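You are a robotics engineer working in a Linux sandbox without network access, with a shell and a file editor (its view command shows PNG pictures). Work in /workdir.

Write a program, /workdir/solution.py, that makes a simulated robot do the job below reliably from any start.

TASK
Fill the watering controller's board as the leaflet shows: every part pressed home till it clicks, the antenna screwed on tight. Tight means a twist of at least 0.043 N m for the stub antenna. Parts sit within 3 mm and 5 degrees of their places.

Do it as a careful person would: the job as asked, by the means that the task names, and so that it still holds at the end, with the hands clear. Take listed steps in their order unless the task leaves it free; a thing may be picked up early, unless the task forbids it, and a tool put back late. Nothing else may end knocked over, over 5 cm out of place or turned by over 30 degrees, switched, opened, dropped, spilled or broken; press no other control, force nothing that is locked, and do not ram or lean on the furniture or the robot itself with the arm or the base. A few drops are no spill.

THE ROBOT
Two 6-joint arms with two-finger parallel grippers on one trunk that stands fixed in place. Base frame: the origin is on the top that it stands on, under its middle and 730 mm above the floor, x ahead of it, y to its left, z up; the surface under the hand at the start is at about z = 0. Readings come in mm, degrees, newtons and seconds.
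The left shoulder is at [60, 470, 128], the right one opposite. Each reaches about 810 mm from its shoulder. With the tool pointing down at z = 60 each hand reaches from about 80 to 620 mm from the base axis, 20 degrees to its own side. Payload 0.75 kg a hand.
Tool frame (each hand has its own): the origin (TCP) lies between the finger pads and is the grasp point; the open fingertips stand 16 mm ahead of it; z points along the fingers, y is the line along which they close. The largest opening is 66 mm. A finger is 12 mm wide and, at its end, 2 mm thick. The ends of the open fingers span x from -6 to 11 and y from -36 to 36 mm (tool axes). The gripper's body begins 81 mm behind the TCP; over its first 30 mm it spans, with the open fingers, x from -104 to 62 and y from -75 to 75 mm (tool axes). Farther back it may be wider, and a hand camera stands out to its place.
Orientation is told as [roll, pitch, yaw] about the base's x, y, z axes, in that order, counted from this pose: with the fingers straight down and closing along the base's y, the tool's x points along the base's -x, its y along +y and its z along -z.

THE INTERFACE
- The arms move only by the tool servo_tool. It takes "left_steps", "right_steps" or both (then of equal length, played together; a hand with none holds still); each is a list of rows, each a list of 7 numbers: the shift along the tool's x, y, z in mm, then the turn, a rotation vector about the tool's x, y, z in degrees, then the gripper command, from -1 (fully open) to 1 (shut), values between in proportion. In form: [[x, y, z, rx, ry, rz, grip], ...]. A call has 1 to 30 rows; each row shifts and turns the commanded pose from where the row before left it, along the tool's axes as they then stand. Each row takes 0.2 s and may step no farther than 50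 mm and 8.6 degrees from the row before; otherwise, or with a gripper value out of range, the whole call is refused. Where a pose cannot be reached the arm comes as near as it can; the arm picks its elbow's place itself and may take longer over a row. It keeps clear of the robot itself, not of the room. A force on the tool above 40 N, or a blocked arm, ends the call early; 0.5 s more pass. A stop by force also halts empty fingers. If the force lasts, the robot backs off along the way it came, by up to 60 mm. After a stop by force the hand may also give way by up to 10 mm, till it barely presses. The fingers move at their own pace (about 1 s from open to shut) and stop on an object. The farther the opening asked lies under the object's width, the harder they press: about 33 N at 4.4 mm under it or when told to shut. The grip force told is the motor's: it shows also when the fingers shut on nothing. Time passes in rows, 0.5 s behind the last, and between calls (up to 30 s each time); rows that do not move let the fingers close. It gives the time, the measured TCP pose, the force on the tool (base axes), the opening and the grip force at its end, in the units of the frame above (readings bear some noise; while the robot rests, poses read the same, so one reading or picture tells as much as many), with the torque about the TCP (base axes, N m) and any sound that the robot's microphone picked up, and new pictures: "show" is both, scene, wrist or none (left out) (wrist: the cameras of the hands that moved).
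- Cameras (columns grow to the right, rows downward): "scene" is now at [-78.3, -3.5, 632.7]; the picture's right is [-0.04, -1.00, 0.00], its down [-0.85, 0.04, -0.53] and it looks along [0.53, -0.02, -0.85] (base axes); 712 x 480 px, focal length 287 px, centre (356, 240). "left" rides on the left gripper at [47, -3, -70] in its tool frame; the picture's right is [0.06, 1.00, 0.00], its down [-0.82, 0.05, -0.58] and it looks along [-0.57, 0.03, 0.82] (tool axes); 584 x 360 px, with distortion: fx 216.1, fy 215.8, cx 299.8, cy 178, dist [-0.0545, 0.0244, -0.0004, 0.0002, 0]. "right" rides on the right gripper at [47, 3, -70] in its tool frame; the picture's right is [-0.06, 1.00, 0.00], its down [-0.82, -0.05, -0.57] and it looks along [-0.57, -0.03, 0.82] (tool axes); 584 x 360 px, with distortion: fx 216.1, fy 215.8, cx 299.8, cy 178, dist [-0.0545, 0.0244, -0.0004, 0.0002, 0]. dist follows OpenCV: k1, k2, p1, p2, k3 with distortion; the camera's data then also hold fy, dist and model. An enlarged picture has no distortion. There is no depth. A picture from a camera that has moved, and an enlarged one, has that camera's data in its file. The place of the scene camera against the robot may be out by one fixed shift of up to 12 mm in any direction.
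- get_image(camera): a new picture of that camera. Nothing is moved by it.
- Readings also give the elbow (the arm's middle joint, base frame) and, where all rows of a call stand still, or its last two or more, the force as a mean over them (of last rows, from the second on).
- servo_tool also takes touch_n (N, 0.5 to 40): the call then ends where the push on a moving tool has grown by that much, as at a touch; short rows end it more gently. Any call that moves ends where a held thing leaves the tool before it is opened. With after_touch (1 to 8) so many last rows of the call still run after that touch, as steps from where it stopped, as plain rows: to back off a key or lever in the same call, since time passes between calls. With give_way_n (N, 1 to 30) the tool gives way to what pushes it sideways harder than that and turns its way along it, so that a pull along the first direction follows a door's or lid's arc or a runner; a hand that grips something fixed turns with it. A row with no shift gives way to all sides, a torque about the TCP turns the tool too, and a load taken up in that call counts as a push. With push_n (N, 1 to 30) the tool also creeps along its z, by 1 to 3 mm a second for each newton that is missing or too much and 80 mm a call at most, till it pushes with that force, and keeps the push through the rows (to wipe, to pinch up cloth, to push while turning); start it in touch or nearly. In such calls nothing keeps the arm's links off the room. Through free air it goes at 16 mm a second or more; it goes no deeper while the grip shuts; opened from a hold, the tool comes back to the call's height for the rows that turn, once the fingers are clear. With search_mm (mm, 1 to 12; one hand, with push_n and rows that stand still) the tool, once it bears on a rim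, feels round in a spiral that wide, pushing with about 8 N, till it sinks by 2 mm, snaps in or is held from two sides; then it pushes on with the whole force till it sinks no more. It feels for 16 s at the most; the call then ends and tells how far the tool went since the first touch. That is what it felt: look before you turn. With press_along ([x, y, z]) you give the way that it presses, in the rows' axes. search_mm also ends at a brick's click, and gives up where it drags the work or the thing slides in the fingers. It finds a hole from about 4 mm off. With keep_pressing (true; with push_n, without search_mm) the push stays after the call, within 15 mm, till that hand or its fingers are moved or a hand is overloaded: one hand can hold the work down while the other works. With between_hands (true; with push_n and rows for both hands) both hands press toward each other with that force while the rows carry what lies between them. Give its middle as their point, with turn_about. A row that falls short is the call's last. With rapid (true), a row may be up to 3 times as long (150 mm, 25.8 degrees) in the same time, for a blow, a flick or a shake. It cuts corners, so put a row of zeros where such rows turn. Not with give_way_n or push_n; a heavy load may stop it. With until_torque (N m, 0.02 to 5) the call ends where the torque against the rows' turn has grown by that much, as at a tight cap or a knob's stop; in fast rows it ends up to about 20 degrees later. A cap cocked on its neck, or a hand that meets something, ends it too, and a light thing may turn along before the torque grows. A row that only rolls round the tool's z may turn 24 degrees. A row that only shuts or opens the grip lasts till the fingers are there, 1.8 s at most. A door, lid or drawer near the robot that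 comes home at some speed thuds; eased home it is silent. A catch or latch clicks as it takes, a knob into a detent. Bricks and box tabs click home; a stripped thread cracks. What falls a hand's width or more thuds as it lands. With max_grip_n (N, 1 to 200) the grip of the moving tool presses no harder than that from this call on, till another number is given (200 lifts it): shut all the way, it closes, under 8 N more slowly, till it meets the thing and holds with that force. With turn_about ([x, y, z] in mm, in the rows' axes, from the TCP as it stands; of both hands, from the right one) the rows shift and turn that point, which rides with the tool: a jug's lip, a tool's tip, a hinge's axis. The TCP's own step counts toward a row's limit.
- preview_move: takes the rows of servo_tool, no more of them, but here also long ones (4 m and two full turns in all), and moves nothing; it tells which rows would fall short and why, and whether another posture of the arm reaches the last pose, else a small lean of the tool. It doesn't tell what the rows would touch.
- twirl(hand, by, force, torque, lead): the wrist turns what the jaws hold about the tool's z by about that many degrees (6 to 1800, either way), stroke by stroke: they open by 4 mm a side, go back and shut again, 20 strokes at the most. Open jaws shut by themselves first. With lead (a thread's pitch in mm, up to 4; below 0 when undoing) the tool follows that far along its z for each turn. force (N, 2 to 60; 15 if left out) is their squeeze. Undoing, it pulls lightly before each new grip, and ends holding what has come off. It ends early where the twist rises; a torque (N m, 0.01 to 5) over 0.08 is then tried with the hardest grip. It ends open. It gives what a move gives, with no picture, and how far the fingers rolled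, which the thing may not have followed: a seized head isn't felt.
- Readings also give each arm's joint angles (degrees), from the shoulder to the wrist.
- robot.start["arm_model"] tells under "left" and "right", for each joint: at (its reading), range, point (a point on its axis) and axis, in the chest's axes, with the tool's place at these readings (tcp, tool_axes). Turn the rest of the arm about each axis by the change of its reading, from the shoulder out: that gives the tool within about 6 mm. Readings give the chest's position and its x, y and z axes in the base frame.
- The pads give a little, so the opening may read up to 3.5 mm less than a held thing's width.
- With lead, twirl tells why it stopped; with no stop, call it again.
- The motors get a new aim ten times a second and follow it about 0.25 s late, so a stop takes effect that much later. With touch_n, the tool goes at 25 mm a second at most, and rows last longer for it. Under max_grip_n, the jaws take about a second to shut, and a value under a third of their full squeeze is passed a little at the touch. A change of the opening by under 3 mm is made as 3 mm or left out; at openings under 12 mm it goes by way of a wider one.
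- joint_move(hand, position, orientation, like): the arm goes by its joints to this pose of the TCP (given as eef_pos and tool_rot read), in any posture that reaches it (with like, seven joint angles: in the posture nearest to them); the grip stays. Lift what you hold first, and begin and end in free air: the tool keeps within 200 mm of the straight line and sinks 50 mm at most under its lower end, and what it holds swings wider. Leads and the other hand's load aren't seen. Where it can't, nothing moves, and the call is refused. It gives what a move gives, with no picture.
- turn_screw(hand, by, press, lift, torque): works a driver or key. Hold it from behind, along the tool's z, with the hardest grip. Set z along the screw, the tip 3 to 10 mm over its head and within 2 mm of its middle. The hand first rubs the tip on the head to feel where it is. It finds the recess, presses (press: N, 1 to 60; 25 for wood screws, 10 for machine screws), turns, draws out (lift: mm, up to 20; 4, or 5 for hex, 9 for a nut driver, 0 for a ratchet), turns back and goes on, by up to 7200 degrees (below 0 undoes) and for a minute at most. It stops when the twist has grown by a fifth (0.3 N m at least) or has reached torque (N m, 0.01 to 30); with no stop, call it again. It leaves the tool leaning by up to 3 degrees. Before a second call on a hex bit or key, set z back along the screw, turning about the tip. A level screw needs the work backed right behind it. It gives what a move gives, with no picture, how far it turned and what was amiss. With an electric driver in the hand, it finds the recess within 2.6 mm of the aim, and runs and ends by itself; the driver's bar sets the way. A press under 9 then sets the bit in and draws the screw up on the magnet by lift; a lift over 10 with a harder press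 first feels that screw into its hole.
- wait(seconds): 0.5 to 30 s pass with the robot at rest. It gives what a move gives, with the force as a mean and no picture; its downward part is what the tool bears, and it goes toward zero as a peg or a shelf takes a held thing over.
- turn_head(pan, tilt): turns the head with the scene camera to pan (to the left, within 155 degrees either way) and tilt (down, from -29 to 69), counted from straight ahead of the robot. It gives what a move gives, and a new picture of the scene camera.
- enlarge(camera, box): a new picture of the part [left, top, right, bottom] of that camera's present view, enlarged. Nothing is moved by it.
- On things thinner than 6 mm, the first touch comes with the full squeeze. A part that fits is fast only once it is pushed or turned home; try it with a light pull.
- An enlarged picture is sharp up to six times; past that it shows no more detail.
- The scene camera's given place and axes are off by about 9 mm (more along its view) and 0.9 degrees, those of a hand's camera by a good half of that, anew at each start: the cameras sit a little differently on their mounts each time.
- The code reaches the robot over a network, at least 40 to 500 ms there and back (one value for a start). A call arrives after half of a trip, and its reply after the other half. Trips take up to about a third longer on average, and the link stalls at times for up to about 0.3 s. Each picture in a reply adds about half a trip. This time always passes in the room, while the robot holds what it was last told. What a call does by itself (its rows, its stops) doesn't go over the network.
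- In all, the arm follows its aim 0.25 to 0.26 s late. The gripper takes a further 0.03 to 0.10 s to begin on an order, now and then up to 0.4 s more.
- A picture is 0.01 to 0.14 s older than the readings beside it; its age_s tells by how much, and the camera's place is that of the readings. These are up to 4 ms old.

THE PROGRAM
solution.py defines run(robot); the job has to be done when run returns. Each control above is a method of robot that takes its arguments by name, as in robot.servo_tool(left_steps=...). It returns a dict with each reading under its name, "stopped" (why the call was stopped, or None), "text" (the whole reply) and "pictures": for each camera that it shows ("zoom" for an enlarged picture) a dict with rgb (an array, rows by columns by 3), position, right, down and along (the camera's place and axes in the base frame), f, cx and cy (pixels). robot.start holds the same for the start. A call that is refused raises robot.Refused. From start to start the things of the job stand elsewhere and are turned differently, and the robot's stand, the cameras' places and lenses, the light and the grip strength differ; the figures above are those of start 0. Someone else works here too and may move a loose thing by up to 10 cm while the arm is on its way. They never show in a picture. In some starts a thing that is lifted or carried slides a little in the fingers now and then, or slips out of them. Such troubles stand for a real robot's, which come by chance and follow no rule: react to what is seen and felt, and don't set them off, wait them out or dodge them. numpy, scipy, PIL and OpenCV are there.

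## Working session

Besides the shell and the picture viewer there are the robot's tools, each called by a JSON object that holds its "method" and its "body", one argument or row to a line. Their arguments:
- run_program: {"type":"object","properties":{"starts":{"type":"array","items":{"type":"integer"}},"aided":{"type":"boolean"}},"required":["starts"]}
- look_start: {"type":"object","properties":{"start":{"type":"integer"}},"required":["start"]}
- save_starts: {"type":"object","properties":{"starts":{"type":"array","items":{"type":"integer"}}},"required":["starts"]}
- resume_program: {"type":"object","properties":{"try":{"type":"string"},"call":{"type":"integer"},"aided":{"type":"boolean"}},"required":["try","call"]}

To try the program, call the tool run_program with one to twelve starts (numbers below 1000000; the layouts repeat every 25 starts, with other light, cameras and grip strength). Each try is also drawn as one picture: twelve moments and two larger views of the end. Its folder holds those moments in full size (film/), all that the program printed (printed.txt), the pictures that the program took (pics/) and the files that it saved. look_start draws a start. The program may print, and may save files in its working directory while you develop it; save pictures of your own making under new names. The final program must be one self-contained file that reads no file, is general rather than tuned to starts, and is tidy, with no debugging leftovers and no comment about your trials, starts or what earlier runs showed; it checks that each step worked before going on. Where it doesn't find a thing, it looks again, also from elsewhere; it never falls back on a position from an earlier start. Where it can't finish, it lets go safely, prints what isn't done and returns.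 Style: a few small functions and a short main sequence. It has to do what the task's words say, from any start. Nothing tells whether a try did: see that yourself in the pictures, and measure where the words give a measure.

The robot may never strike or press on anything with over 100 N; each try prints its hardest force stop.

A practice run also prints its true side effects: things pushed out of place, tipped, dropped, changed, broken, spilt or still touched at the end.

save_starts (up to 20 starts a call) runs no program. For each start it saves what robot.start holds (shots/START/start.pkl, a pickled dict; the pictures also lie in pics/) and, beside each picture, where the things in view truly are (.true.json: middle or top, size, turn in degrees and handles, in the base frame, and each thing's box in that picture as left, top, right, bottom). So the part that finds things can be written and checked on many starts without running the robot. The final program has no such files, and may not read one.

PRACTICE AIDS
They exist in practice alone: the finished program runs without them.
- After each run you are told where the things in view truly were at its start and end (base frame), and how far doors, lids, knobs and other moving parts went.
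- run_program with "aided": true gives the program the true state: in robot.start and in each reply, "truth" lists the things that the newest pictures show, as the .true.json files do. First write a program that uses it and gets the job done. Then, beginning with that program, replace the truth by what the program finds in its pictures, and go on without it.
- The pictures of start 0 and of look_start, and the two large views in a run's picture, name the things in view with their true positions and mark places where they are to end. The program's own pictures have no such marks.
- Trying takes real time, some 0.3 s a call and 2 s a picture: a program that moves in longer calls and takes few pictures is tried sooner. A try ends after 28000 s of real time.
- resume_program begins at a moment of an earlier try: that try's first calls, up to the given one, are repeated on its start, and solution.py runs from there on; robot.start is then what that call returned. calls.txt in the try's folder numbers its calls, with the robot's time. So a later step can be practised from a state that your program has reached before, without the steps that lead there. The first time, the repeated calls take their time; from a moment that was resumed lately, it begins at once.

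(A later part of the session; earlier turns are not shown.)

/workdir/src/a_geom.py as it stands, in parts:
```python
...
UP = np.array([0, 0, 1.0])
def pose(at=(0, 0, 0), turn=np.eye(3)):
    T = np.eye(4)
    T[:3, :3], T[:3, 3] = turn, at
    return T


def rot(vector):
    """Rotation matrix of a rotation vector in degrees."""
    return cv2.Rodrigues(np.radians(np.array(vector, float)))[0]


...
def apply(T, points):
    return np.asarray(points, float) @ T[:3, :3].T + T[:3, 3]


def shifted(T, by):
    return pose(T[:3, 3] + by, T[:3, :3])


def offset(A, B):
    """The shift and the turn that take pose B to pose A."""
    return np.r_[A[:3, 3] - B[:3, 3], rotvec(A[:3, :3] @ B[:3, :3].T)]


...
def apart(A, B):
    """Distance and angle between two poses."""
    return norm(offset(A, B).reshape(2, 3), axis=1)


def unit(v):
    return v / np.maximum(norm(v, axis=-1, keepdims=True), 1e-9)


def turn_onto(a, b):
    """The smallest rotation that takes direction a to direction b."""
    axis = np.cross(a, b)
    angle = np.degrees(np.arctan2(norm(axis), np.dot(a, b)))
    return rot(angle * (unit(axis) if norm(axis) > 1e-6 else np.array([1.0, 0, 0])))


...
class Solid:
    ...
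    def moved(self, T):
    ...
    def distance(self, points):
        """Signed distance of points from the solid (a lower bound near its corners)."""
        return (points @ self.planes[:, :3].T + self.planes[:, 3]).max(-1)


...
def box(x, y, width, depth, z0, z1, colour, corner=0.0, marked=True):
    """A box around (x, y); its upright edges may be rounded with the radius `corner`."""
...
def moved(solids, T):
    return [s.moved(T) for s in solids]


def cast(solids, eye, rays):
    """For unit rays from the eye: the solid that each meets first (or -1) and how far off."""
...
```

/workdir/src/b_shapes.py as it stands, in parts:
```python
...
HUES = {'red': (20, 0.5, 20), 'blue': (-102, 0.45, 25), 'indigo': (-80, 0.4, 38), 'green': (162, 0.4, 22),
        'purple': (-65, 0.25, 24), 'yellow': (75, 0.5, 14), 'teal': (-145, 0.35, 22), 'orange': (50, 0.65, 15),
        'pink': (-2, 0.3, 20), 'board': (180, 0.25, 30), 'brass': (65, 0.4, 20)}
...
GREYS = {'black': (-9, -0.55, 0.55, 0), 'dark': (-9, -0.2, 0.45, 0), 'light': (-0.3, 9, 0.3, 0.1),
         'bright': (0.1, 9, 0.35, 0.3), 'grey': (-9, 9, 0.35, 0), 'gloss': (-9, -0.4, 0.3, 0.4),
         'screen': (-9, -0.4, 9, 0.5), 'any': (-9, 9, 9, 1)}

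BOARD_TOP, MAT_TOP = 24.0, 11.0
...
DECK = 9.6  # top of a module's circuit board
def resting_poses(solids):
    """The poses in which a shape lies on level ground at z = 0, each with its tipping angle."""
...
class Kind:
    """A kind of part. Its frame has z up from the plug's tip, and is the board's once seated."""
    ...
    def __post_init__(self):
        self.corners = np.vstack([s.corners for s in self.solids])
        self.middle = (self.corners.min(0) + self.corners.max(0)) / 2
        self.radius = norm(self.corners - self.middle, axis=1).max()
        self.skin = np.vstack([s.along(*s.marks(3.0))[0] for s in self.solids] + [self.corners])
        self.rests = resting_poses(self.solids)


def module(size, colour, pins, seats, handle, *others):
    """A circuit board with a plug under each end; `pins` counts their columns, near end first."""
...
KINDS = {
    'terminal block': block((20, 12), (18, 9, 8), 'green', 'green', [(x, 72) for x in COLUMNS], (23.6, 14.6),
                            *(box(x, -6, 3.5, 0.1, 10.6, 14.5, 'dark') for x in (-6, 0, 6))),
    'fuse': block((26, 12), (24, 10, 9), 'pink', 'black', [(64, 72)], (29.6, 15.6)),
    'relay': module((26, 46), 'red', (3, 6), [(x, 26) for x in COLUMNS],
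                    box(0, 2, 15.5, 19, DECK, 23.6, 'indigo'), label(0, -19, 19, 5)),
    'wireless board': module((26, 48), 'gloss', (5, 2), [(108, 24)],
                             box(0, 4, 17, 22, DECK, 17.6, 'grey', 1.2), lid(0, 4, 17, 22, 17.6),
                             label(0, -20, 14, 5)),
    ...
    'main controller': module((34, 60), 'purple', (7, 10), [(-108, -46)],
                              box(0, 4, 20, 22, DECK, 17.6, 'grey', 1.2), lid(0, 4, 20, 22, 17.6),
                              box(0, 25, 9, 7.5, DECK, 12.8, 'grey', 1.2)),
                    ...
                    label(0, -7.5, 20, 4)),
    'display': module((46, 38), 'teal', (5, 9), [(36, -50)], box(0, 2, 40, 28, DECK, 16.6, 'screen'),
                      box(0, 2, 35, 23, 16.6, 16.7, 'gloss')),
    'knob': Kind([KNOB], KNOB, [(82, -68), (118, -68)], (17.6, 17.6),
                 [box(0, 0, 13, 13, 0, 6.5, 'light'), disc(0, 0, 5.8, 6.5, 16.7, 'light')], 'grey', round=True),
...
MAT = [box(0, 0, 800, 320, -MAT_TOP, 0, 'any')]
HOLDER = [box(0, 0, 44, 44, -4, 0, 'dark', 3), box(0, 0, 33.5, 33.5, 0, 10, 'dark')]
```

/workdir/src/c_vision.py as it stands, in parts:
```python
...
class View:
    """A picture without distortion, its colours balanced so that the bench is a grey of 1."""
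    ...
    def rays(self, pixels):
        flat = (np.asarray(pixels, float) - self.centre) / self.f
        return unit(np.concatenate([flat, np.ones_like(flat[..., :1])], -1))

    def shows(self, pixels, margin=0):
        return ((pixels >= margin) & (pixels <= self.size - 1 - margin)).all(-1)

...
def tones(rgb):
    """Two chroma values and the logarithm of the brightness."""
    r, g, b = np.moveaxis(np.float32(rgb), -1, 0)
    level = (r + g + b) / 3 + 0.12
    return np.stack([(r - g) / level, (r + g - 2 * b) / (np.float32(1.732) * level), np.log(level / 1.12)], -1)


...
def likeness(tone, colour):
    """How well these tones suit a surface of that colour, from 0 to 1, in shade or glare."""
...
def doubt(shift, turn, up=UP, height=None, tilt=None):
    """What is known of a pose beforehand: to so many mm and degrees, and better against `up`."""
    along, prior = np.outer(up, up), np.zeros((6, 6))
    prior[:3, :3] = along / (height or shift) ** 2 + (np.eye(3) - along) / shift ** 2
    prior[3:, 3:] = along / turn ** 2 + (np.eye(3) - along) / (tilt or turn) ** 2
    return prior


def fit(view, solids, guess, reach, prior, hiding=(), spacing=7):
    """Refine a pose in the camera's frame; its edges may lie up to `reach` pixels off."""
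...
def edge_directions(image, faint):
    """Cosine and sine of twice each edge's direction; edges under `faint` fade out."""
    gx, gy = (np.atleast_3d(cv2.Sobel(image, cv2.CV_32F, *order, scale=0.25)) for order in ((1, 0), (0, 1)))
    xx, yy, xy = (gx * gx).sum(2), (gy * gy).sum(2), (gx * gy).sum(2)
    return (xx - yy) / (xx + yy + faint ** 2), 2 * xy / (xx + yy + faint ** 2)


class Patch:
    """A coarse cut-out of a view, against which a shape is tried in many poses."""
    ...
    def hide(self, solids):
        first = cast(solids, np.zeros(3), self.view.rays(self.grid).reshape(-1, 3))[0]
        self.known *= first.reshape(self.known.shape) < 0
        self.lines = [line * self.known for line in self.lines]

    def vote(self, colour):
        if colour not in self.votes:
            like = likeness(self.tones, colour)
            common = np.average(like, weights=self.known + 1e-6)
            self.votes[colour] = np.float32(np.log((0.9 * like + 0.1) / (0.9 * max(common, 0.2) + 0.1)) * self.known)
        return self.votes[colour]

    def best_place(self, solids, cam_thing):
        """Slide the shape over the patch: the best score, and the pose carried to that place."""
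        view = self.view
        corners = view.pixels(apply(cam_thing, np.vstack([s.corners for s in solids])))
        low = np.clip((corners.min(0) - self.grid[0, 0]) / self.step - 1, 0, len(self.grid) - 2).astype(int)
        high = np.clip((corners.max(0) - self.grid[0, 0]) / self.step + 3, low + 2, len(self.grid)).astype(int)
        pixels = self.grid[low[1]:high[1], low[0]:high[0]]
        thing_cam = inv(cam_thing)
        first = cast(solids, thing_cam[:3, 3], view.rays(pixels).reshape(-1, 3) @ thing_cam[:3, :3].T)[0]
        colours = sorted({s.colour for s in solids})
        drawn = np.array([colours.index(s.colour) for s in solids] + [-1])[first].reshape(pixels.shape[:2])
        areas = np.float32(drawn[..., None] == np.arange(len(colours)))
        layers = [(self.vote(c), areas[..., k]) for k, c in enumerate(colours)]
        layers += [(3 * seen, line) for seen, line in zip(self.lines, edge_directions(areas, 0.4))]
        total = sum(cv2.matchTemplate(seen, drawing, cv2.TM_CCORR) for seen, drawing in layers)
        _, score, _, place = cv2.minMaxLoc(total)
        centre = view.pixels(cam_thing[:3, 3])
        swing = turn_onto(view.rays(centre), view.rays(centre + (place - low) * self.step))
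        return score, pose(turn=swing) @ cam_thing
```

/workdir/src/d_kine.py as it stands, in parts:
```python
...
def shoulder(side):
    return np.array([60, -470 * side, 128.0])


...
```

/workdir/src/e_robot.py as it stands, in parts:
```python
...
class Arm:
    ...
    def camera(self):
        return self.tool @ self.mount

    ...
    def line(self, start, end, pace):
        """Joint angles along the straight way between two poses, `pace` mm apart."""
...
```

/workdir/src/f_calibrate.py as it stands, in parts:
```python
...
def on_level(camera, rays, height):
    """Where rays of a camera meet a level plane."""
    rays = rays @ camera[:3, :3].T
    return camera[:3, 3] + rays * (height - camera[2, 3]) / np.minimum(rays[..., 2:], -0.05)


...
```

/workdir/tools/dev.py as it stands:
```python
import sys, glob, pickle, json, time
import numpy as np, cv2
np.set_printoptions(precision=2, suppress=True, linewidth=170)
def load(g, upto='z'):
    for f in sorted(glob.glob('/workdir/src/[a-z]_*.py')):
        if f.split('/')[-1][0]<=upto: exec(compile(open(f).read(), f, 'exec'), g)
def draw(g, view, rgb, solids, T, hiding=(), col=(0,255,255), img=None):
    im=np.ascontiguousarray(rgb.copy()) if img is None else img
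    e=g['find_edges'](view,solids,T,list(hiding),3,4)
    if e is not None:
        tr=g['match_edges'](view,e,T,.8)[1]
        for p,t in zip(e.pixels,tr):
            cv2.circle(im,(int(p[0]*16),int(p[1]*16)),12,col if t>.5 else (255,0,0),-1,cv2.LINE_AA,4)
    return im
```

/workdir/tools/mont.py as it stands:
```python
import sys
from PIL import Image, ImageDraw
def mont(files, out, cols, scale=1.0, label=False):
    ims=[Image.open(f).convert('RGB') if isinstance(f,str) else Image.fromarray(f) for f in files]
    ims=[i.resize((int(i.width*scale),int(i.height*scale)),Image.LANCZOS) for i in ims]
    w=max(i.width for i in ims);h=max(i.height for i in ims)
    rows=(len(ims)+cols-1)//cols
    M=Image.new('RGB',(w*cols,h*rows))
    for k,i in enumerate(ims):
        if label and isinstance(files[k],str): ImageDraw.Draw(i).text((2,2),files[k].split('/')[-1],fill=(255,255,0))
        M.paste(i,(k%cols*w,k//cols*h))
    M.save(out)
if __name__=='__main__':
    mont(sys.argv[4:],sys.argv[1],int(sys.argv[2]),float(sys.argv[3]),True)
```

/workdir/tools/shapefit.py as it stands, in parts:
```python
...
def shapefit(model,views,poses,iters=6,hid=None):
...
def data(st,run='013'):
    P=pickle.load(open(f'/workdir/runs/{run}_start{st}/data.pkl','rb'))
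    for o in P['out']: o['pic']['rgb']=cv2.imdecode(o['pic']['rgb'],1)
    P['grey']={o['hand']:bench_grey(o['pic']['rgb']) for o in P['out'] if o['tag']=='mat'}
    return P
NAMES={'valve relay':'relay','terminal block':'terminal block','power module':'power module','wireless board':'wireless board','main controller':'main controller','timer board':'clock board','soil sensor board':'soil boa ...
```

View /workdir/tmp/a.png

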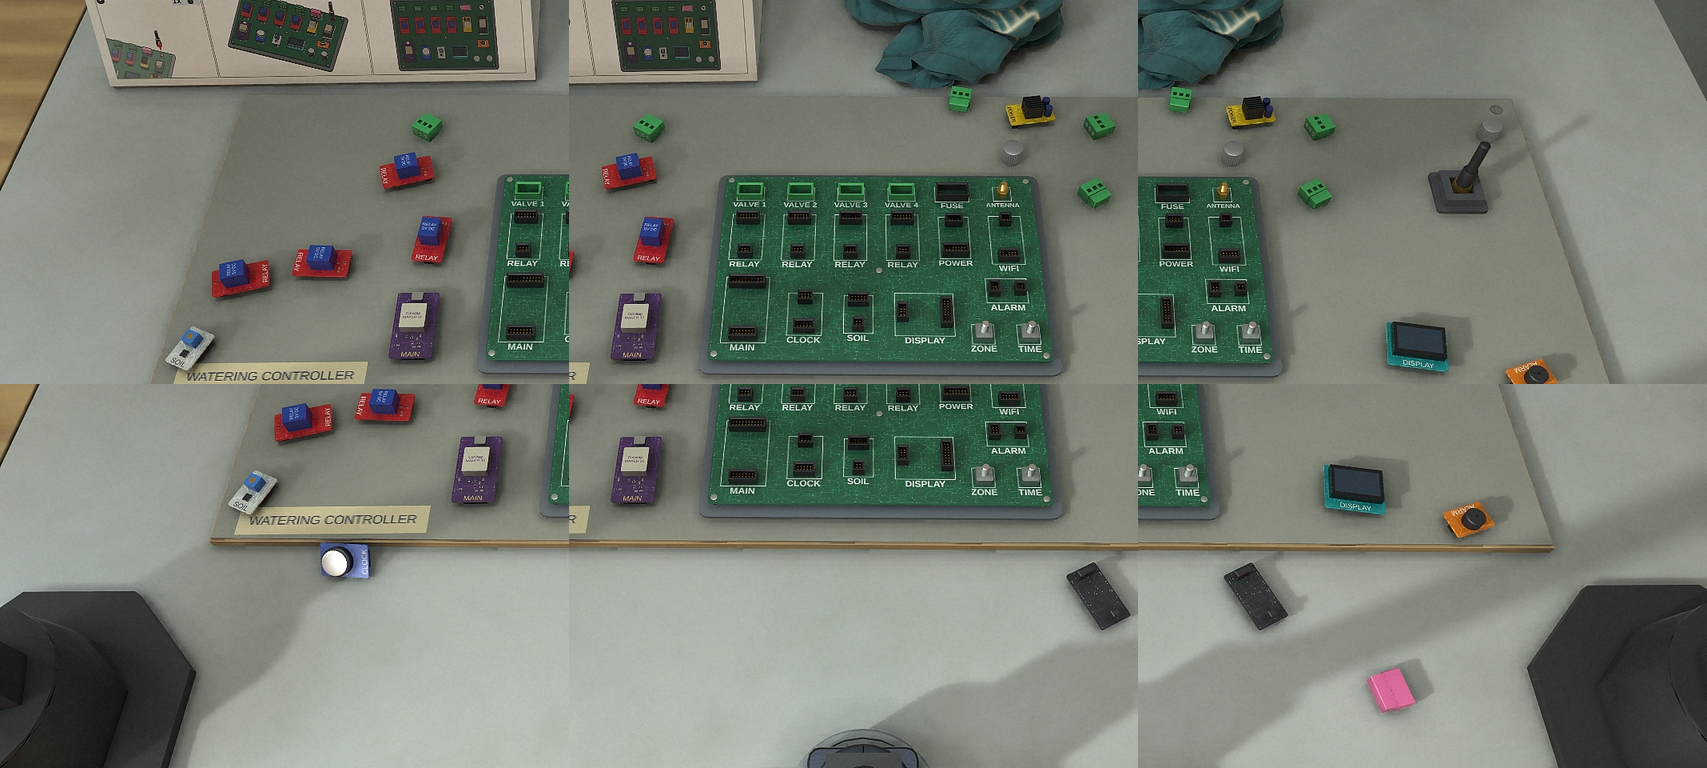

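```bash
cd /workdir && python - <<'E'
s=open('src/b_shapes.py').read()
a=s.index("    'display': module("); b=s.index("    'knob': Kind(")
s=s[:a]+"    'display': module((46, 38), 'teal', (5, 9), [(36, -50)], box(0, 2.5, 40, 27, DECK, 16.2, 'screen')),\n"+s[b:]
s=s.replace("box(0, 4, 17, 22, DECK, 17.6, 'grey', 1.2)","box(0, 4, 17, 22, DECK, 17.6, 'steel', 1.2)").replace("box(0, 4, 20, 22, DECK, 17.6, 'grey', 1.2)","box(0, 4, 20, 22, DECK, 17.6, 'steel', 1.2)")
s=s.replace("'screen': (-9, -0.4, 9, 0.5),","'steel': (-0.8, 9, 0.5, 0.5), 'screen': (-9, -0.4, 9, 0.5),")
s=s[:s.index("HOLDER = ")]+'''HOLDER = [box(0, 0, 44, 44, 0, 4, 'dark', 3), box(0, 0, 33.5, 33.5, 4, 14, 'dark')]
IN_HOLDER = pose((0, 0, 4))
KINDS['holder'] = Kind(HOLDER + moved(KINDS['antenna'].solids, IN_HOLDER), HOLDER[1], [], (), [], 'dark')
KINDS['holder'].rests = KINDS['holder'].rests[:1]
'''
open('src/b_shapes.py','w').write(s)
E
cat > src/g_search.py <<'E'


# ---------------------------------------------------------------- finding the parts

@dataclass(eq=False)
class Part:
    name: str
    pose: np.ndarray

    @property
    def kind(self):
        return KINDS[self.name]

    @property
    def middle(self):
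        return apply(self.pose, self.kind.middle)

    @property
    def solids(self):
        return moved(self.kind.solids, self.pose)

    def covers(self, point, margin):
        return min(s.distance(point) for s in self.solids) < margin


def find_mat(view, camera, board):
    """The mat's pose, sought all round its usual place under the board."""
    usual = inv(camera) @ pose((*apply(board, (0, 40, 0))[:2], MAT_TOP), board[:3, :3])
    guesses = [usual]
    for radius in (450, 500, 560):
        guess = Patch(view, usual[:3, 3], radius, 4).best_place(MAT, usual)[1]
        guesses.append(inv(camera) @ pose(on_level(camera, unit(guess[:3, 3]), MAT_TOP), board[:3, :3]))
    fits = [fit(view, MAT, guess, 16, doubt(30, 5, camera[2, :3], 0.5, 0.1)) for guess in guesses]
    return camera @ max(fits, key=lambda f: f.score).pose


def ground_under(mat, points):
    u, v, _ = np.moveaxis(apply(inv(mat), points), -1, 0)
    return MAT_TOP * ((abs(u) < 400) & (abs(v) < 160))


def lying_poses(kind, step=15):
    """A kind's resting poses under every turn about the vertical."""
    return [pose(turn=rot([0, 0, turn])) @ rest for rest, _ in kind.rests
            for turn in range(0, 1 if kind.round and abs(rest[2, 2]) > 0.9 else 360, step)]


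def any_poses(kind, step=20):
    """A kind's poses under every turn, each just touching the ground."""
    count = np.arange(int(41000 / step ** 2)) + 0.5
    z, around = 1 - 2 * count / len(count), 2.39996 * count * (not kind.round)
    ups = np.c_[np.sqrt(1 - z * z) * np.cos(around), np.sqrt(1 - z * z) * np.sin(around), z][::1 + 7 * kind.round]
    turns = [rot([0, 0, turn]) @ turn_onto(up, UP) for up in ups for turn in range(0, 360, step)]
    return [pose(-(kind.corners @ R[2]).min() * UP, R) for R in turns]


def search(view, camera, kind, point, ground, poses, radius, hiding=(), keep=5):
    """The best fit among poses of a kind near a point; its `merit` ranks it against others."""
    sight = unit(apply(inv(camera), point))
    patch = Patch(view, apply(inv(camera), point), kind.radius + radius, 1.2)
    patch.hide(hiding)
    tries = []
    for T in poses:
        middle = apply(T, kind.middle)
        T = shifted(T, on_level(camera, sight, ground + middle[2]) - middle)
        tries.append(patch.best_place(kind.solids, inv(camera) @ T))
    chosen, fits = [], []
    for _, T in sorted(tries, key=lambda t: -t[0]):
        if len(chosen) < keep and all(apart(T, other)[1] > 25 for other in chosen):
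            chosen.append(T)
    reach = int(4 * view.f / apply(inv(camera), point)[2]) + 2
    for T in chosen:
        for tilt in (1.5, 15):
            found = fit(view, kind.solids, T, reach, doubt(10, 15, camera[2, :3], 4, tilt), hiding, 0.3 * reach + 1)
            found.merit = found.score * patch.score(kind.solids, found.pose) * (1 if tilt < 5 else 0.95)
            fits.append(found)
    return max(fits, key=lambda f: f.merit)


def spots(view, camera, mat, board):
    """Places on the work area where something stands out from the bench."""
    small = cv2.resize(view.rgb, None, fx=1 / 8, fy=1 / 8, interpolation=cv2.INTER_AREA)
    plain = cv2.medianBlur(np.uint8(np.clip(small * 120, 0, 255)), 19) / 120
    contrast = norm((view.tones - tones(cv2.resize(plain, tuple(view.size)))) * [1, 1, 0.6], axis=2)
    contrast += np.hypot(*edge_directions(view.tones, 0.15)) * 0.5
    pixels = np.dstack(np.meshgrid(*map(np.arange, view.size)))
    points = on_level(camera, view.rays(pixels), MAT_TOP + 5)
    on_mat, on_board = apply(inv(mat), points), apply(inv(board), points)
    free = (on_mat[..., 1] < 175) & (abs(on_mat[..., 0]) < 520) & (points[..., 0] > 60)
    free &= (abs(on_board[..., 0]) > 146) | (abs(on_board[..., 1] - 3) > 108)
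    free = np.uint8(free & (norm(abs(points[..., :2]) - shoulder(-1)[:2], axis=2) > 125))
    for a, b in view.pixels(apply(inv(camera) @ mat, MAT[0].corners))[MAT[0].ends].astype(int):
        cv2.line(free, a, b, 0, 9)
    mass = cv2.GaussianBlur(np.minimum(contrast, 0.6) * np.float32(free), (0, 0), 9)
    peaks = (mass >= cv2.dilate(mass, np.ones((31, 31)))) & (mass > 0.11) & view.shows(pixels, 12)
    return list(points[peaks])


def best_view(views, camera, point):
    return min(views, key=lambda v: (abs(v.pixels(apply(inv(camera), point)) / v.size - 0.5)).max())


def tinted_area(view, camera, point, colour):
    """How many square mm near a point have this colour."""
    return likeness(Patch(view, apply(inv(camera), point), 25).tones, colour).sum()


def identify(views, camera, mat, places, wanted, known, poses_of):
    """Parts of the wanted kinds at these places, the most telling fits first."""
    found, wanted = [], list(wanted)
    for names in ({n for n in wanted if KINDS[n].colour in HUES}, {n for n in wanted if KINDS[n].colour in GREYS}):
        candidates, poses = [], {name: poses_of(KINDS[name]) for name in names}
        for point, name in itertools.product(places, sorted(names)):
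            view, kind = best_view(views, camera, point), KINDS[name]
            if not any(part.covers(point, 6) for part in known + found) \
                    and tinted_area(view, camera, point, kind.colour) > 60:
                seen = search(view, camera, kind, point, ground_under(mat, point), poses[name], 20, keep=3)
                candidates.append((seen.merit, seen.score, Part(name, camera @ seen.pose)))
        for merit, score, part in sorted(candidates, key=lambda c: -c[0]):
            part.info = merit, score
            clash = any(other.covers(part.middle, 5) or part.covers(other.middle, 5) for other in known + found)
            if part.name in wanted and score > 0.4 and merit > 30 and not clash:
                wanted.remove(part.name)
                found.append(part)
            elif not clash: print('   left', part.name, part.middle, round(merit), round(score, 2)) if merit > 60 and score > .4 else 0
    return found
E
python - <<'E'
s=open('/workdir/src/c_vision.py').read()
a=s.index("    def best_place(self")
s=s[:a]+'''    def scores(self, solids, cam_thing):
        """The shape's score at every shift within the patch, and where in that it stands now."""
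        view = self.view
        corners = view.pixels(apply(cam_thing, np.vstack([s.corners for s in solids])))
        low = np.clip((corners.min(0) - self.grid[0, 0]) / self.step - 1, 0, len(self.grid) - 2).astype(int)
        high = np.clip((corners.max(0) - self.grid[0, 0]) / self.step + 3, low + 2, len(self.grid)).astype(int)
        pixels = self.grid[low[1]:high[1], low[0]:high[0]]
        thing_cam = inv(cam_thing)
        first = cast(solids, thing_cam[:3, 3], view.rays(pixels).reshape(-1, 3) @ thing_cam[:3, :3].T)[0]
        colours = sorted({s.colour for s in solids})
        drawn = np.array([colours.index(s.colour) for s in solids] + [-1])[first].reshape(pixels.shape[:2])
        areas = np.float32(drawn[..., None] == np.arange(len(colours)))
        layers = [(self.vote(c), areas[..., k]) for k, c in enumerate(colours)]
        layers += [(3 * seen, line) for seen, line in zip(self.lines, edge_directions(areas, 0.4))]
        return sum(cv2.matchTemplate(seen, drawing, cv2.TM_CCORR) for seen, drawing in layers), low

    def score(self, solids, cam_thing):
        scores, (column, row) = self.scores(solids, cam_thing)
        return scores[row, column]

    def best_place(self, solids, cam_thing):
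        """Slide the shape over the patch: the best score, and the pose carried to that place."""
        scores, now = self.scores(solids, cam_thing)
        _, score, _, place = cv2.minMaxLoc(scores)
        centre = self.view.pixels(cam_thing[:3, 3])
        swing = turn_onto(*self.view.rays([centre, centre + (place - now) * self.step]))
        return score, pose(turn=swing) @ cam_thing
'''
open('/workdir/src/c_vision.py','w').write(s)
s=open('/workdir/src/b_shapes.py').read()
s=s.replace("        self.rests = resting_poses(self.solids)\n","""        self.rests = resting_poses(self.solids)
        if self.round:
            self.rests = list({round(rest[0][2, 2], 1): rest for rest in self.rests}.values())
""")
open('/workdir/src/b_shapes.py','w').write(s)
E
cat > tmp/t_survey.py <<'E'
import sys; sys.path.insert(0,'tools')
from dev import *
from mont import mont
load(globals(),'g'); exec(open('tools/shapefit.py').read())
for st in map(int,sys.argv[1].split(',')):
    P=data(st); g=P['greys']['scene']; t0=time.time(); cam=P['scene']
    mat=find_mat(View(P['whole'],g),cam,P['board']); print('START',st,offset(inv(P['board'])@mat,np.eye(4)))
    views=[View(o['pic'],g) for o in P['out'][:6]]
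    places=[p for v in views for p in spots(v,cam,mat,P['board']) if best_view(views,cam,p) is v]
    wanted=[n for n,k in KINDS.items() for _ in k.seats if n!='antenna']+['holder']
    parts=identify(views,cam,mat,places,wanted,[],lying_poses)
    print(len(places),len(parts),round(time.time()-t0),'s')
    for t in P['truth'][1:]:
        name=NAMES[t['name']]; p=apply(P['W'],t['centre']); c=[x for x in parts if x.name==name]
        if not c: print('  MISSING',name); continue
        x=min(c,key=lambda x:norm(x.middle-p)); Tw=inv(P['W'])@x.pose; tilt=np.degrees(np.arccos(Tw[2,2])); dy=(np.degrees(np.arctan2(Tw[1,0],Tw[0,0]))-t['yaw']+180)%360-180
        if norm(x.middle-p)>6 or abs(tilt-t['tilt'])>8 or (t['tilt']<20 and abs(dy)>8) or x.info[1]<.55: print('  ',name,x.middle-p,round(dy),round(tilt),t['tilt'],np.array(x.info))
    print('  ',[(x.name[:4],x.middle.round().astype(int).tolist(),round(x.info[0]),round(float(x.info[1]),2)) for x in parts if x.name in('knob','holder','fuse')])
E
export OMP_NUM_THREADS=1 OPENBLAS_NUM_THREADS=1; time (python tmp/t_survey.py 0,4,12,13 > tmp/o1 2>&1 & python tmp/t_survey.py 5,17,18,23 > tmp/o2 2>&1; wait); cat tmp/o1 tmp/o2
```

```text
START 0 [  0.36  43.27 -12.99   0.03   0.01  -0.71]
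   left relay [349.8  121.21  23.64] 1140 0.75
   left display [ 561.5  -183.73   25.44] 352 0.41
   left display [ 550.97 -130.35   10.47] 303 0.41
   left display [ 418.15 -146.1     1.39] 255 0.49
   left display [ 354.57 -192.36   30.94] 244 0.47
   left display [319.14  57.61  40.6 ] 199 0.43
   left terminal block [523.15 -95.49  -3.7 ] 180 0.53
   left terminal block [ 235.41 -104.4    33.08] 75 0.45
   left fuse [346.03 124.31  12.31] 66 0.45
   left terminal block [425.24 -97.04   5.31] 66 0.41
   left terminal block [ 291.71 -202.31    8.54] 64 0.41
   left wireless board [560.42 236.81  23.  ] 309 0.67
   left wireless board [556.17 129.9   19.96] 306 0.61
   left wireless board [219.46 173.26  16.56] 297 0.51
   left wireless board [534.5  401.85   9.69] 265 0.65
   left wireless board [561.64 144.58  20.45] 250 0.51
   left wireless board [215.8  280.42  22.59] 244 0.45
   left wireless board [540.46 405.92   3.59] 243 0.63
   left wireless board [ 226.28 -157.86   32.8 ] 231 0.52
   left wireless board [ 416.1  -138.74    2.69] 207 0.43
   left wireless board [542.91  42.22   8.41] 189 0.48
   left wireless board [218.25 228.72  18.25] 175 0.41
   left wireless board [218.44 233.09  17.53] 156 0.44
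   left soil board [220.24 174.88  20.27] 139 0.5
   left soil board [ 196.23 -350.97    8.21] 101 0.51
   left soil board [545.13  36.62  14.83] 86 0.45
   left soil board [219.98 224.8   19.06] 78 0.43
   left soil board [220.19 225.03  18.64] 75 0.42
   left knob [ 451.02 -250.11   21.27] 73 0.61
   left knob [556.6  384.42  20.98] 72 0.59
   left knob [ 211.1  -136.33   18.39] 62 0.42
43 19 61 s
   relay [  0.39 146.7    1.28] 25 0 0 [1353.98    0.85]
   relay [-7.02  2.03  7.02] 0 0 0 [1359.73    0.88]
   terminal block [-23.21   7.37 -12.93] -147 91 90 [601.43   0.85]
   wireless board [-1.47  1.75  1.61] -2 1 17 [641.29   0.65]
   main controller [ 4.25  1.35 -4.64] 0 0 0 [1621.48    0.8 ]
   [('fuse', [159, -253, 6], 759, 0.84), ('hold', [406, -389, 46], 1660, 0.79), ('knob', [222, 299, 13], 87, 0.51), ('knob', [221, 168, 18], 80, 0.46)]
START 4 [  0.93  40.29 -12.94   0.03  -0.     0.  ]
   left relay [471.46 145.22   1.34] 1176 0.86
   left power module [ 468.16 -117.09   -1.18] 1091 0.85
   left clock board [288.72 383.71   5.96] 965 0.8
   left display [499.37 -69.55  17.78] 437 0.45
   left display [ 514.28 -123.64   25.74] 367 0.45
   left display [366.94   2.54  -0.43] 340 0.55
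   left display [502.64 -69.72  14.44] 331 0.44
   left power module [171.35 236.15  15.45] 212 0.46
   left power module [169.21 234.57  20.6 ] 209 0.45
   left power module [ 471.75 -107.62   -3.31] 184 0.44
   left terminal block [369.55 -32.63   6.48] 182 0.58
   left clock board [ 474.62 -116.79   -6.47] 180 0.42
   left terminal block [473.6  -23.38  -8.07] 140 0.5
   left alarm [151.3  239.5   22.65] 64 0.42
   left wireless board [508.48 154.25  28.22] 420 0.65
   left wireless board [169.36 240.46  15.8 ] 336 0.53
   left wireless board [168.47 227.95  18.55] 303 0.47
   left wireless board [498.91 311.38  29.18] 301 0.6
   left wireless board [512.29 348.49  26.91] 268 0.54
   left wireless board [168.7  271.97  17.42] 252 0.48
   left wireless board [163.87 331.83  26.24] 231 0.46
   left wireless board [ 499.71 -141.37   26.39] 227 0.51
   left wireless board [163.73 319.    27.22] 220 0.45
   left soil board [191.92 324.21  37.04] 184 0.55
   left wireless board [464.12 127.28  43.18] 163 0.47
   left wireless board [490.19 471.52   7.01] 158 0.48
   left soil board [170.49 231.68  20.58] 137 0.5
   left soil board [169.75 254.49  21.19] 99 0.45
   left soil board [169.3  280.87  20.82] 94 0.45
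   left knob [ 364.64 -381.15   20.74] 82 0.62
   left knob [505.46 138.78  19.26] 79 0.52
   left holder [492.63 307.33  59.47] 78 0.41
   left knob [ 323.35 -223.37   20.99] 74 0.61
   left knob [163.66 259.94  20.43] 74 0.61
   left knob [163.47 322.6   17.65] 66 0.68
   left knob [161.4  317.72  22.99] 64 0.66
   left knob [164.07 284.15  17.69] 63 0.57
37 19 54 s
   relay [-4.61 -1.18  5.78] 1 1 0 [1365.3     0.89]
   terminal block [ 15.51   0.52 -17.75] -1 90 90 [584.8    0.89]
   [('fuse', [227, -339, 18], 770, 0.84), ('hold', [361, -331, 45], 2135, 0.87), ('knob', [474, -119, -3], 206, 0.8), ('knob', [172, 225, 18], 86, 0.47)]
START 12 [  0.57  40.47 -13.05   0.04   0.    -0.07]
   left terminal block [ 495.52 -229.48   17.26] 549 0.81
   left display [567.37 -79.23  21.56] 407 0.44
   left display [569.53 -85.1   20.99] 357 0.42
   left display [296.58 106.    18.93] 269 0.51
   left terminal block [ 349.16 -152.04    9.16] 146 0.56
   left power module [232.98 226.57  21.17] 143 0.41
   left clock board [60.36 -9.9  16.27] 104 0.42
   left terminal block [311.13 109.58  12.27] 96 0.53
   left wireless board [ 171.94 -443.04   13.45] 289 0.45
   left wireless board [569.06 338.    32.03] 283 0.57
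   left wireless board [165.91 427.08  13.67] 263 0.47
   left wireless board [ 98.   371.25   9.64] 256 0.43
   left wireless board [234.31 220.92  16.48] 249 0.5
   left wireless board [559.98 381.49   7.11] 238 0.57
   left wireless board [234.55 242.16  15.83] 230 0.47
   left wireless board [554.66 285.1   13.1 ] 217 0.64
   left wireless board [235.81 265.9   13.18] 205 0.44
   left wireless board [556.45 438.92   8.66] 197 0.64
   left wireless board [555.41 477.61   8.31] 177 0.5
   left wireless board [240.73 337.84   2.  ] 175 0.45
   left wireless board [ 58.17 -11.58   9.75] 154 0.4
   left wireless board [ 58.17 -11.69   9.5 ] 150 0.4
   left wireless board [ 442.94 -137.67    8.44] 147 0.41
   left soil board [235.01 223.96  20.28] 124 0.53
   left soil board [235.14 273.97  18.71] 102 0.46
   left soil board [235.02 247.4   19.67] 96 0.47
   left knob [561.61 455.09  27.56] 63 0.56
39 19 55 s
   terminal block [-13.6    1.13  12.13] 1 1 90 [575.42   0.9 ]
   terminal block [-82.66  16.28   0.01] -82 90 90 [622.75   0.86]
   power module [-6.33  1.36  4.4 ] 0 1 0 [1206.64    0.87]
   main controller [ 4.12  3.12 -5.43] 0 0 0 [1803.9     0.83]
   [('fuse', [106, -270, 6], 790, 0.83), ('hold', [418, -340, 47], 1546, 0.81), ('knob', [461, -144, 19], 85, 0.61), ('knob', [236, 218, 18], 83, 0.51)]
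START 13 [  1.22  40.   -13.     0.01  -0.01   0.01]
   left display [ 562.11 -109.91   15.85] 432 0.45
   left display [ 577.09 -164.11   26.65] 350 0.42
   left display [434.13 -84.06  -2.82] 346 0.51
   left relay [ 536.71 -140.64   -4.67] 336 0.5
   left display [ 566.81 -110.62   10.94] 310 0.45
   left display [434.98 -19.51  -1.13] 289 0.54
   left relay [525.61 149.44   7.88] 254 0.4
   left clock board [ 176.74 -113.03   12.36] 136 0.44
   left clock board [ 177.11 -113.2    11.22] 130 0.43
   left clock board [51.73  6.67 15.15] 122 0.47
   left terminal block [438.87 -77.15   6.52] 89 0.49
   left wireless board [569.71 254.41  28.57] 358 0.68
   left wireless board [566.31  96.34  23.42] 353 0.58
   left wireless board [571.03 149.25  20.38] 352 0.6
   left wireless board [ 419.41 -373.34    8.45] 318 0.55
   left wireless board [569.49 100.76  20.74] 312 0.55
   left wireless board [ 167.59 -480.83   -5.41] 277 0.4
   left wireless board [234.27 191.51  17.2 ] 274 0.51
   left wireless board [230.95 298.73  22.47] 266 0.47
   left wireless board [573.88 307.96  28.07] 233 0.48
   left wireless board [573.71 255.35  25.03] 219 0.5
   left wireless board [572.71 163.23  22.98] 202 0.42
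   left wireless board [549.79 370.63   9.19] 198 0.61
   left wireless board [ 563.49 -182.85   28.61] 184 0.41
   left wireless board [549.9  421.83   8.22] 180 0.51
   left wireless board [46.54 11.04  6.31] 171 0.6
   left wireless board [231.66 246.25  20.46] 166 0.41
   left wireless board [230.78 262.15  21.92] 158 0.42
   left holder [552.08  95.41  54.82] 124 0.41
   left soil board [235.16 193.11  20.65] 120 0.49
   left soil board [234.92 243.03  18.96] 85 0.46
   left soil board [561.57 134.03  33.63] 78 0.45
   left knob [236.34 186.23  18.73] 67 0.47
   left knob [569.65 403.36  17.74] 61 0.43
43 19 62 s
   relay [-4.45  1.09  4.68] 1 1 0 [1171.37    0.81]
   power module [-7.78  3.26  7.11] 0 1 0 [1073.94    0.79]
   [('fuse', [125, -123, 6], 759, 0.86), ('hold', [423, -370, 47], 1491, 0.78), ('knob', [570, 162, 20], 93, 0.61), ('knob', [567, 82, 22], 88, 0.61)]
START 5 [  1.05  40.15 -12.87   0.04  -0.     0.03]
   left terminal block [ 544.05 -172.44   -1.41] 490 0.79
   left terminal block [ 544.01 -172.45   -1.46] 477 0.77
   left display [ 559.96 -118.73   18.48] 368 0.4
   left terminal block [ 539.87 -166.8     6.77] 163 0.58
   left terminal block [532.23  44.13  -4.83] 104 0.42
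   left wireless board [567.5   76.67  27.83] 396 0.56
   left holder [551.97 388.16  53.62] 393 0.4
   left wireless board [574.38 231.48  26.72] 309 0.65
   left wireless board [223.71 289.29  22.04] 222 0.45
   left wireless board [ 562.3  -191.15   30.76] 198 0.43
   left wireless board [ 561.47 -189.28   28.73] 198 0.44
   left wireless board [551.63 360.76   7.33] 196 0.61
   left wireless board [226.56 232.67  17.84] 179 0.44
   left wireless board [227.78 242.23  15.05] 174 0.41
   left wireless board [554.49 291.91   7.72] 145 0.48
   left wireless board [549.06 390.61   6.67] 127 0.47
   left soil board [227.92 233.04  19.66] 72 0.44
   left soil board [227.46 247.9   19.52] 69 0.43
   left soil board [558.11 191.14  21.66] 66 0.42
   left knob [559.89 377.64  24.31] 60 0.53
36 19 43 s
   terminal block [-7.88  2.05  6.86] 0 90 90 [491.92   0.8 ]
   wireless board [-3.54  1.96  4.84] 1 0 0 [1037.4    0.8]
   [('fuse', [286, -400, 17], 860, 0.87), ('hold', [422, -378, 46], 1595, 0.83), ('knob', [541, -154, -5], 77, 0.45), ('knob', [223, 301, 26], 67, 0.48)]
START 17 [ -0.04  40.73 -13.01   0.05   0.    -0.23]
   left terminal block [ 529.49 -232.17    0.43] 528 0.83
   left display [ 544.66 -130.14   18.42] 436 0.46
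   left display [ 558.38 -186.     26.62] 355 0.43
   left display [ 547.67 -132.05   13.54] 325 0.43
   left power module [217.31 176.12  16.03] 161 0.42
   left display [228.91  27.67  45.89] 152 0.4
   left wireless board [552.88  71.64  24.21] 416 0.65
   left wireless board [562.22 229.57  25.37] 337 0.69
   left wireless board [216.32 180.3   15.56] 303 0.54
   left wireless board [215.53 169.28  17.35] 289 0.5
   left wireless board [546.53 131.26  39.09] 267 0.61
   left wireless board [ 550.59 -225.55   30.28] 262 0.52
   left wireless board [554.68  90.93  23.32] 257 0.61
   left wireless board [211.9  276.69  23.54] 247 0.48
   left holder [229.5   43.97  65.23] 240 0.42
   left wireless board [535.96 185.88  11.72] 239 0.6
   left wireless board [541.99 396.84   9.86] 221 0.6
   left wireless board [223.58   3.71  31.34] 213 0.5
   left wireless board [ 535.33 -170.49   12.14] 207 0.42
   left wireless board [542.32 340.09   8.59] 185 0.64
   left wireless board [216.67 213.28  14.44] 179 0.46
   left wireless board [209.8 256.1  26.5] 153 0.46
   left soil board [543.24  30.34  18.85] 148 0.47
   left soil board [216.61 172.09  20.27] 127 0.51
   left soil board [218.58 173.1   16.58] 107 0.51
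   left soil board [212.39 281.41  25.68] 86 0.45
   left soil board [544.16 189.57  20.75] 83 0.42
   left soil board [215.86 221.54  20.16] 78 0.45
   left knob [217.76 165.14  18.39] 76 0.49
   left knob [ 441.58 -344.48   24.56] 64 0.56
   left soil board [545.47  76.86  13.02] 64 0.45
41 19 54 s
   terminal block [-9.01  2.49  8.56] 1 90 90 [560.46   0.87]
   relay [ 3.86  3.24 -4.83] 0 17 18 [1420.79    0.88]
   terminal block [-7.04  2.58  6.52] -1 90 90 [571.83   0.88]
   [('fuse', [88, -265, 6], 819, 0.86), ('hold', [402, -391, 47], 1597, 0.8), ('knob', [454, -252, 21], 89, 0.69), ('knob', [551, 57, 25], 86, 0.63)]
START 18 [  1.3   40.51 -12.87   0.04   0.     0.05]
   left display [491.12 -84.97  19.19] 411 0.45
   left display [ 503.9  -135.98   26.39] 352 0.4
   left display [493.04 -82.39  15.1 ] 335 0.43
   left relay [184.4  323.87  48.41] 232 0.53
   left power module [167.5  228.74  14.35] 196 0.51
   left power module [165.4  227.22  19.72] 149 0.48
   left alarm [148.29 238.75  18.69] 70 0.47
   left wireless board [511.05 311.12  30.19] 309 0.64
   left wireless board [506.11 341.91  32.8 ] 303 0.59
   left wireless board [493.62 220.81   7.58] 267 0.64
   left wireless board [164.04 221.96  17.77] 264 0.47
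   left wireless board [165.25 232.8   14.91] 250 0.54
   left wireless board [ 491.66 -155.37   28.97] 235 0.48
   left wireless board [165.05 267.69  16.23] 233 0.47
   left wireless board [165.72 284.1   14.49] 232 0.46
   left wireless board [161.55 324.65  24.46] 222 0.43
   left wireless board [164.81 241.8   16.66] 171 0.46
   left wireless board [493.41 409.36  11.92] 171 0.52
   left soil board [ 116.01 -282.18    1.66] 156 0.55
   left wireless board [491.74 467.27   9.47] 145 0.47
   left soil board [162.86 323.16  25.87] 124 0.49
   left soil board [165.65 223.59  20.86] 116 0.51
   left soil board [162.68 306.23  26.6 ] 109 0.44
   left soil board [165.53 241.74  20.77] 93 0.45
   left soil board [165.21 269.91  21.  ] 85 0.43
   left soil board [497.57 317.47  32.9 ] 73 0.42
   left knob [160.15 315.02  17.06] 72 0.61
   left knob [166.86 217.58  17.83] 64 0.46
   left knob [159.74 252.25  20.11] 64 0.62
38 19 51 s
   relay [ 3.41  4.86 -6.9 ] 0 30 30 [1264.27    0.91]
   [('fuse', [299, -266, 17], 809, 0.88), ('hold', [348, -342, 45], 1895, 0.86), ('knob', [449, -170, 25], 105, 0.7), ('knob', [272, -369, 21], 87, 0.64)]
START 23 [ -0.97  40.35 -13.02   0.03   0.    -0.24]
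   left display [ 549.64 -107.48   19.1 ] 380 0.42
   left display [417.27   6.66  -1.28] 299 0.51
   left display [417.7    6.62  -1.83] 299 0.51
   left display [ 358.37 -174.45   30.59] 242 0.51
   left terminal block [420.74  17.28   6.56] 220 0.6
   left terminal block [421.29  14.96   6.79] 154 0.5
   left terminal block [ 288.62 -180.73   18.62] 91 0.43
   left wireless board [218.   200.19  15.4 ] 310 0.55
   left wireless board [217.05 189.88  17.79] 298 0.5
   left wireless board [540.72 288.97   8.9 ] 261 0.6
   left holder [233.9   64.11  63.3 ] 225 0.42
   left wireless board [213.11 297.24  22.6 ] 219 0.46
   left wireless board [539.55 420.58   8.37] 213 0.5
   left wireless board [ 550.06 -181.35   28.95] 194 0.44
   left wireless board [212.5  258.07  23.86] 188 0.45
   left wireless board [539.07 215.62  12.13] 186 0.56
   left soil board [218.15 191.64  21.01] 136 0.5
   left soil board [217.05 214.79  21.77] 102 0.43
   left soil board [216.91 241.17  20.56] 96 0.44
   left knob [ 171.47 -112.24    2.83] 61 0.55
46 19 70 s
   relay [ 3.57  2.83 -5.12] 1 17 18 [1355.48    0.86]
   wireless board [-4.34  3.31  7.66] 0 0 0 [1050.24    0.82]
   [('fuse', [307, -378, 17], 837, 0.85), ('hold', [411, -370, 46], 1236, 0.75), ('knob', [219, 185, 19], 75, 0.48), ('knob', [500, -234, 24], 75, 0.63)]
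real	3m53.484s
user	7m28.311s
sys	0m0.623s
```

```bash
cd /workdir && cat > tmp/t4.py <<'E'
import sys; sys.path.insert(0,'tools')
from dev import *
from mont import mont
load(globals(),'g'); exec(open('tools/shapefit.py').read())
ims=[]
for st,pts in {0:[(451,-250)],4:[(365,-381),(323,-223)],12:[(461,-144),(520,-425)],17:[(454,-252),(441,-344)],18:[(449,-170),(272,-369)],23:[(500,-234),(171,-112)],13:[]}.items():
    P=data(st); views=[View(o['pic'],P['greys']['scene']) for o in P['out'][:6]]
    for p in pts:
        p=np.r_[p,19.]; v=best_view(views,P['scene'],p); u=v.pixels(apply(inv(P['scene']),p))
        im=cv2.getRectSubPix(P['out'][views.index(v)]['pic']['rgb'],(70,70),tuple(map(float,u))); ims.append(cv2.resize(im,None,fx=3,fy=3,interpolation=cv2.INTER_CUBIC))
mont(ims,'tmp/a.png',6,1)
P=data(13); mont([o['pic']['rgb'] for o in P['out'][4:6]+P['out'][1:3]],'tmp/b.png',2,.8)
E
python tmp/t4.py
```

```text
(no output)
```

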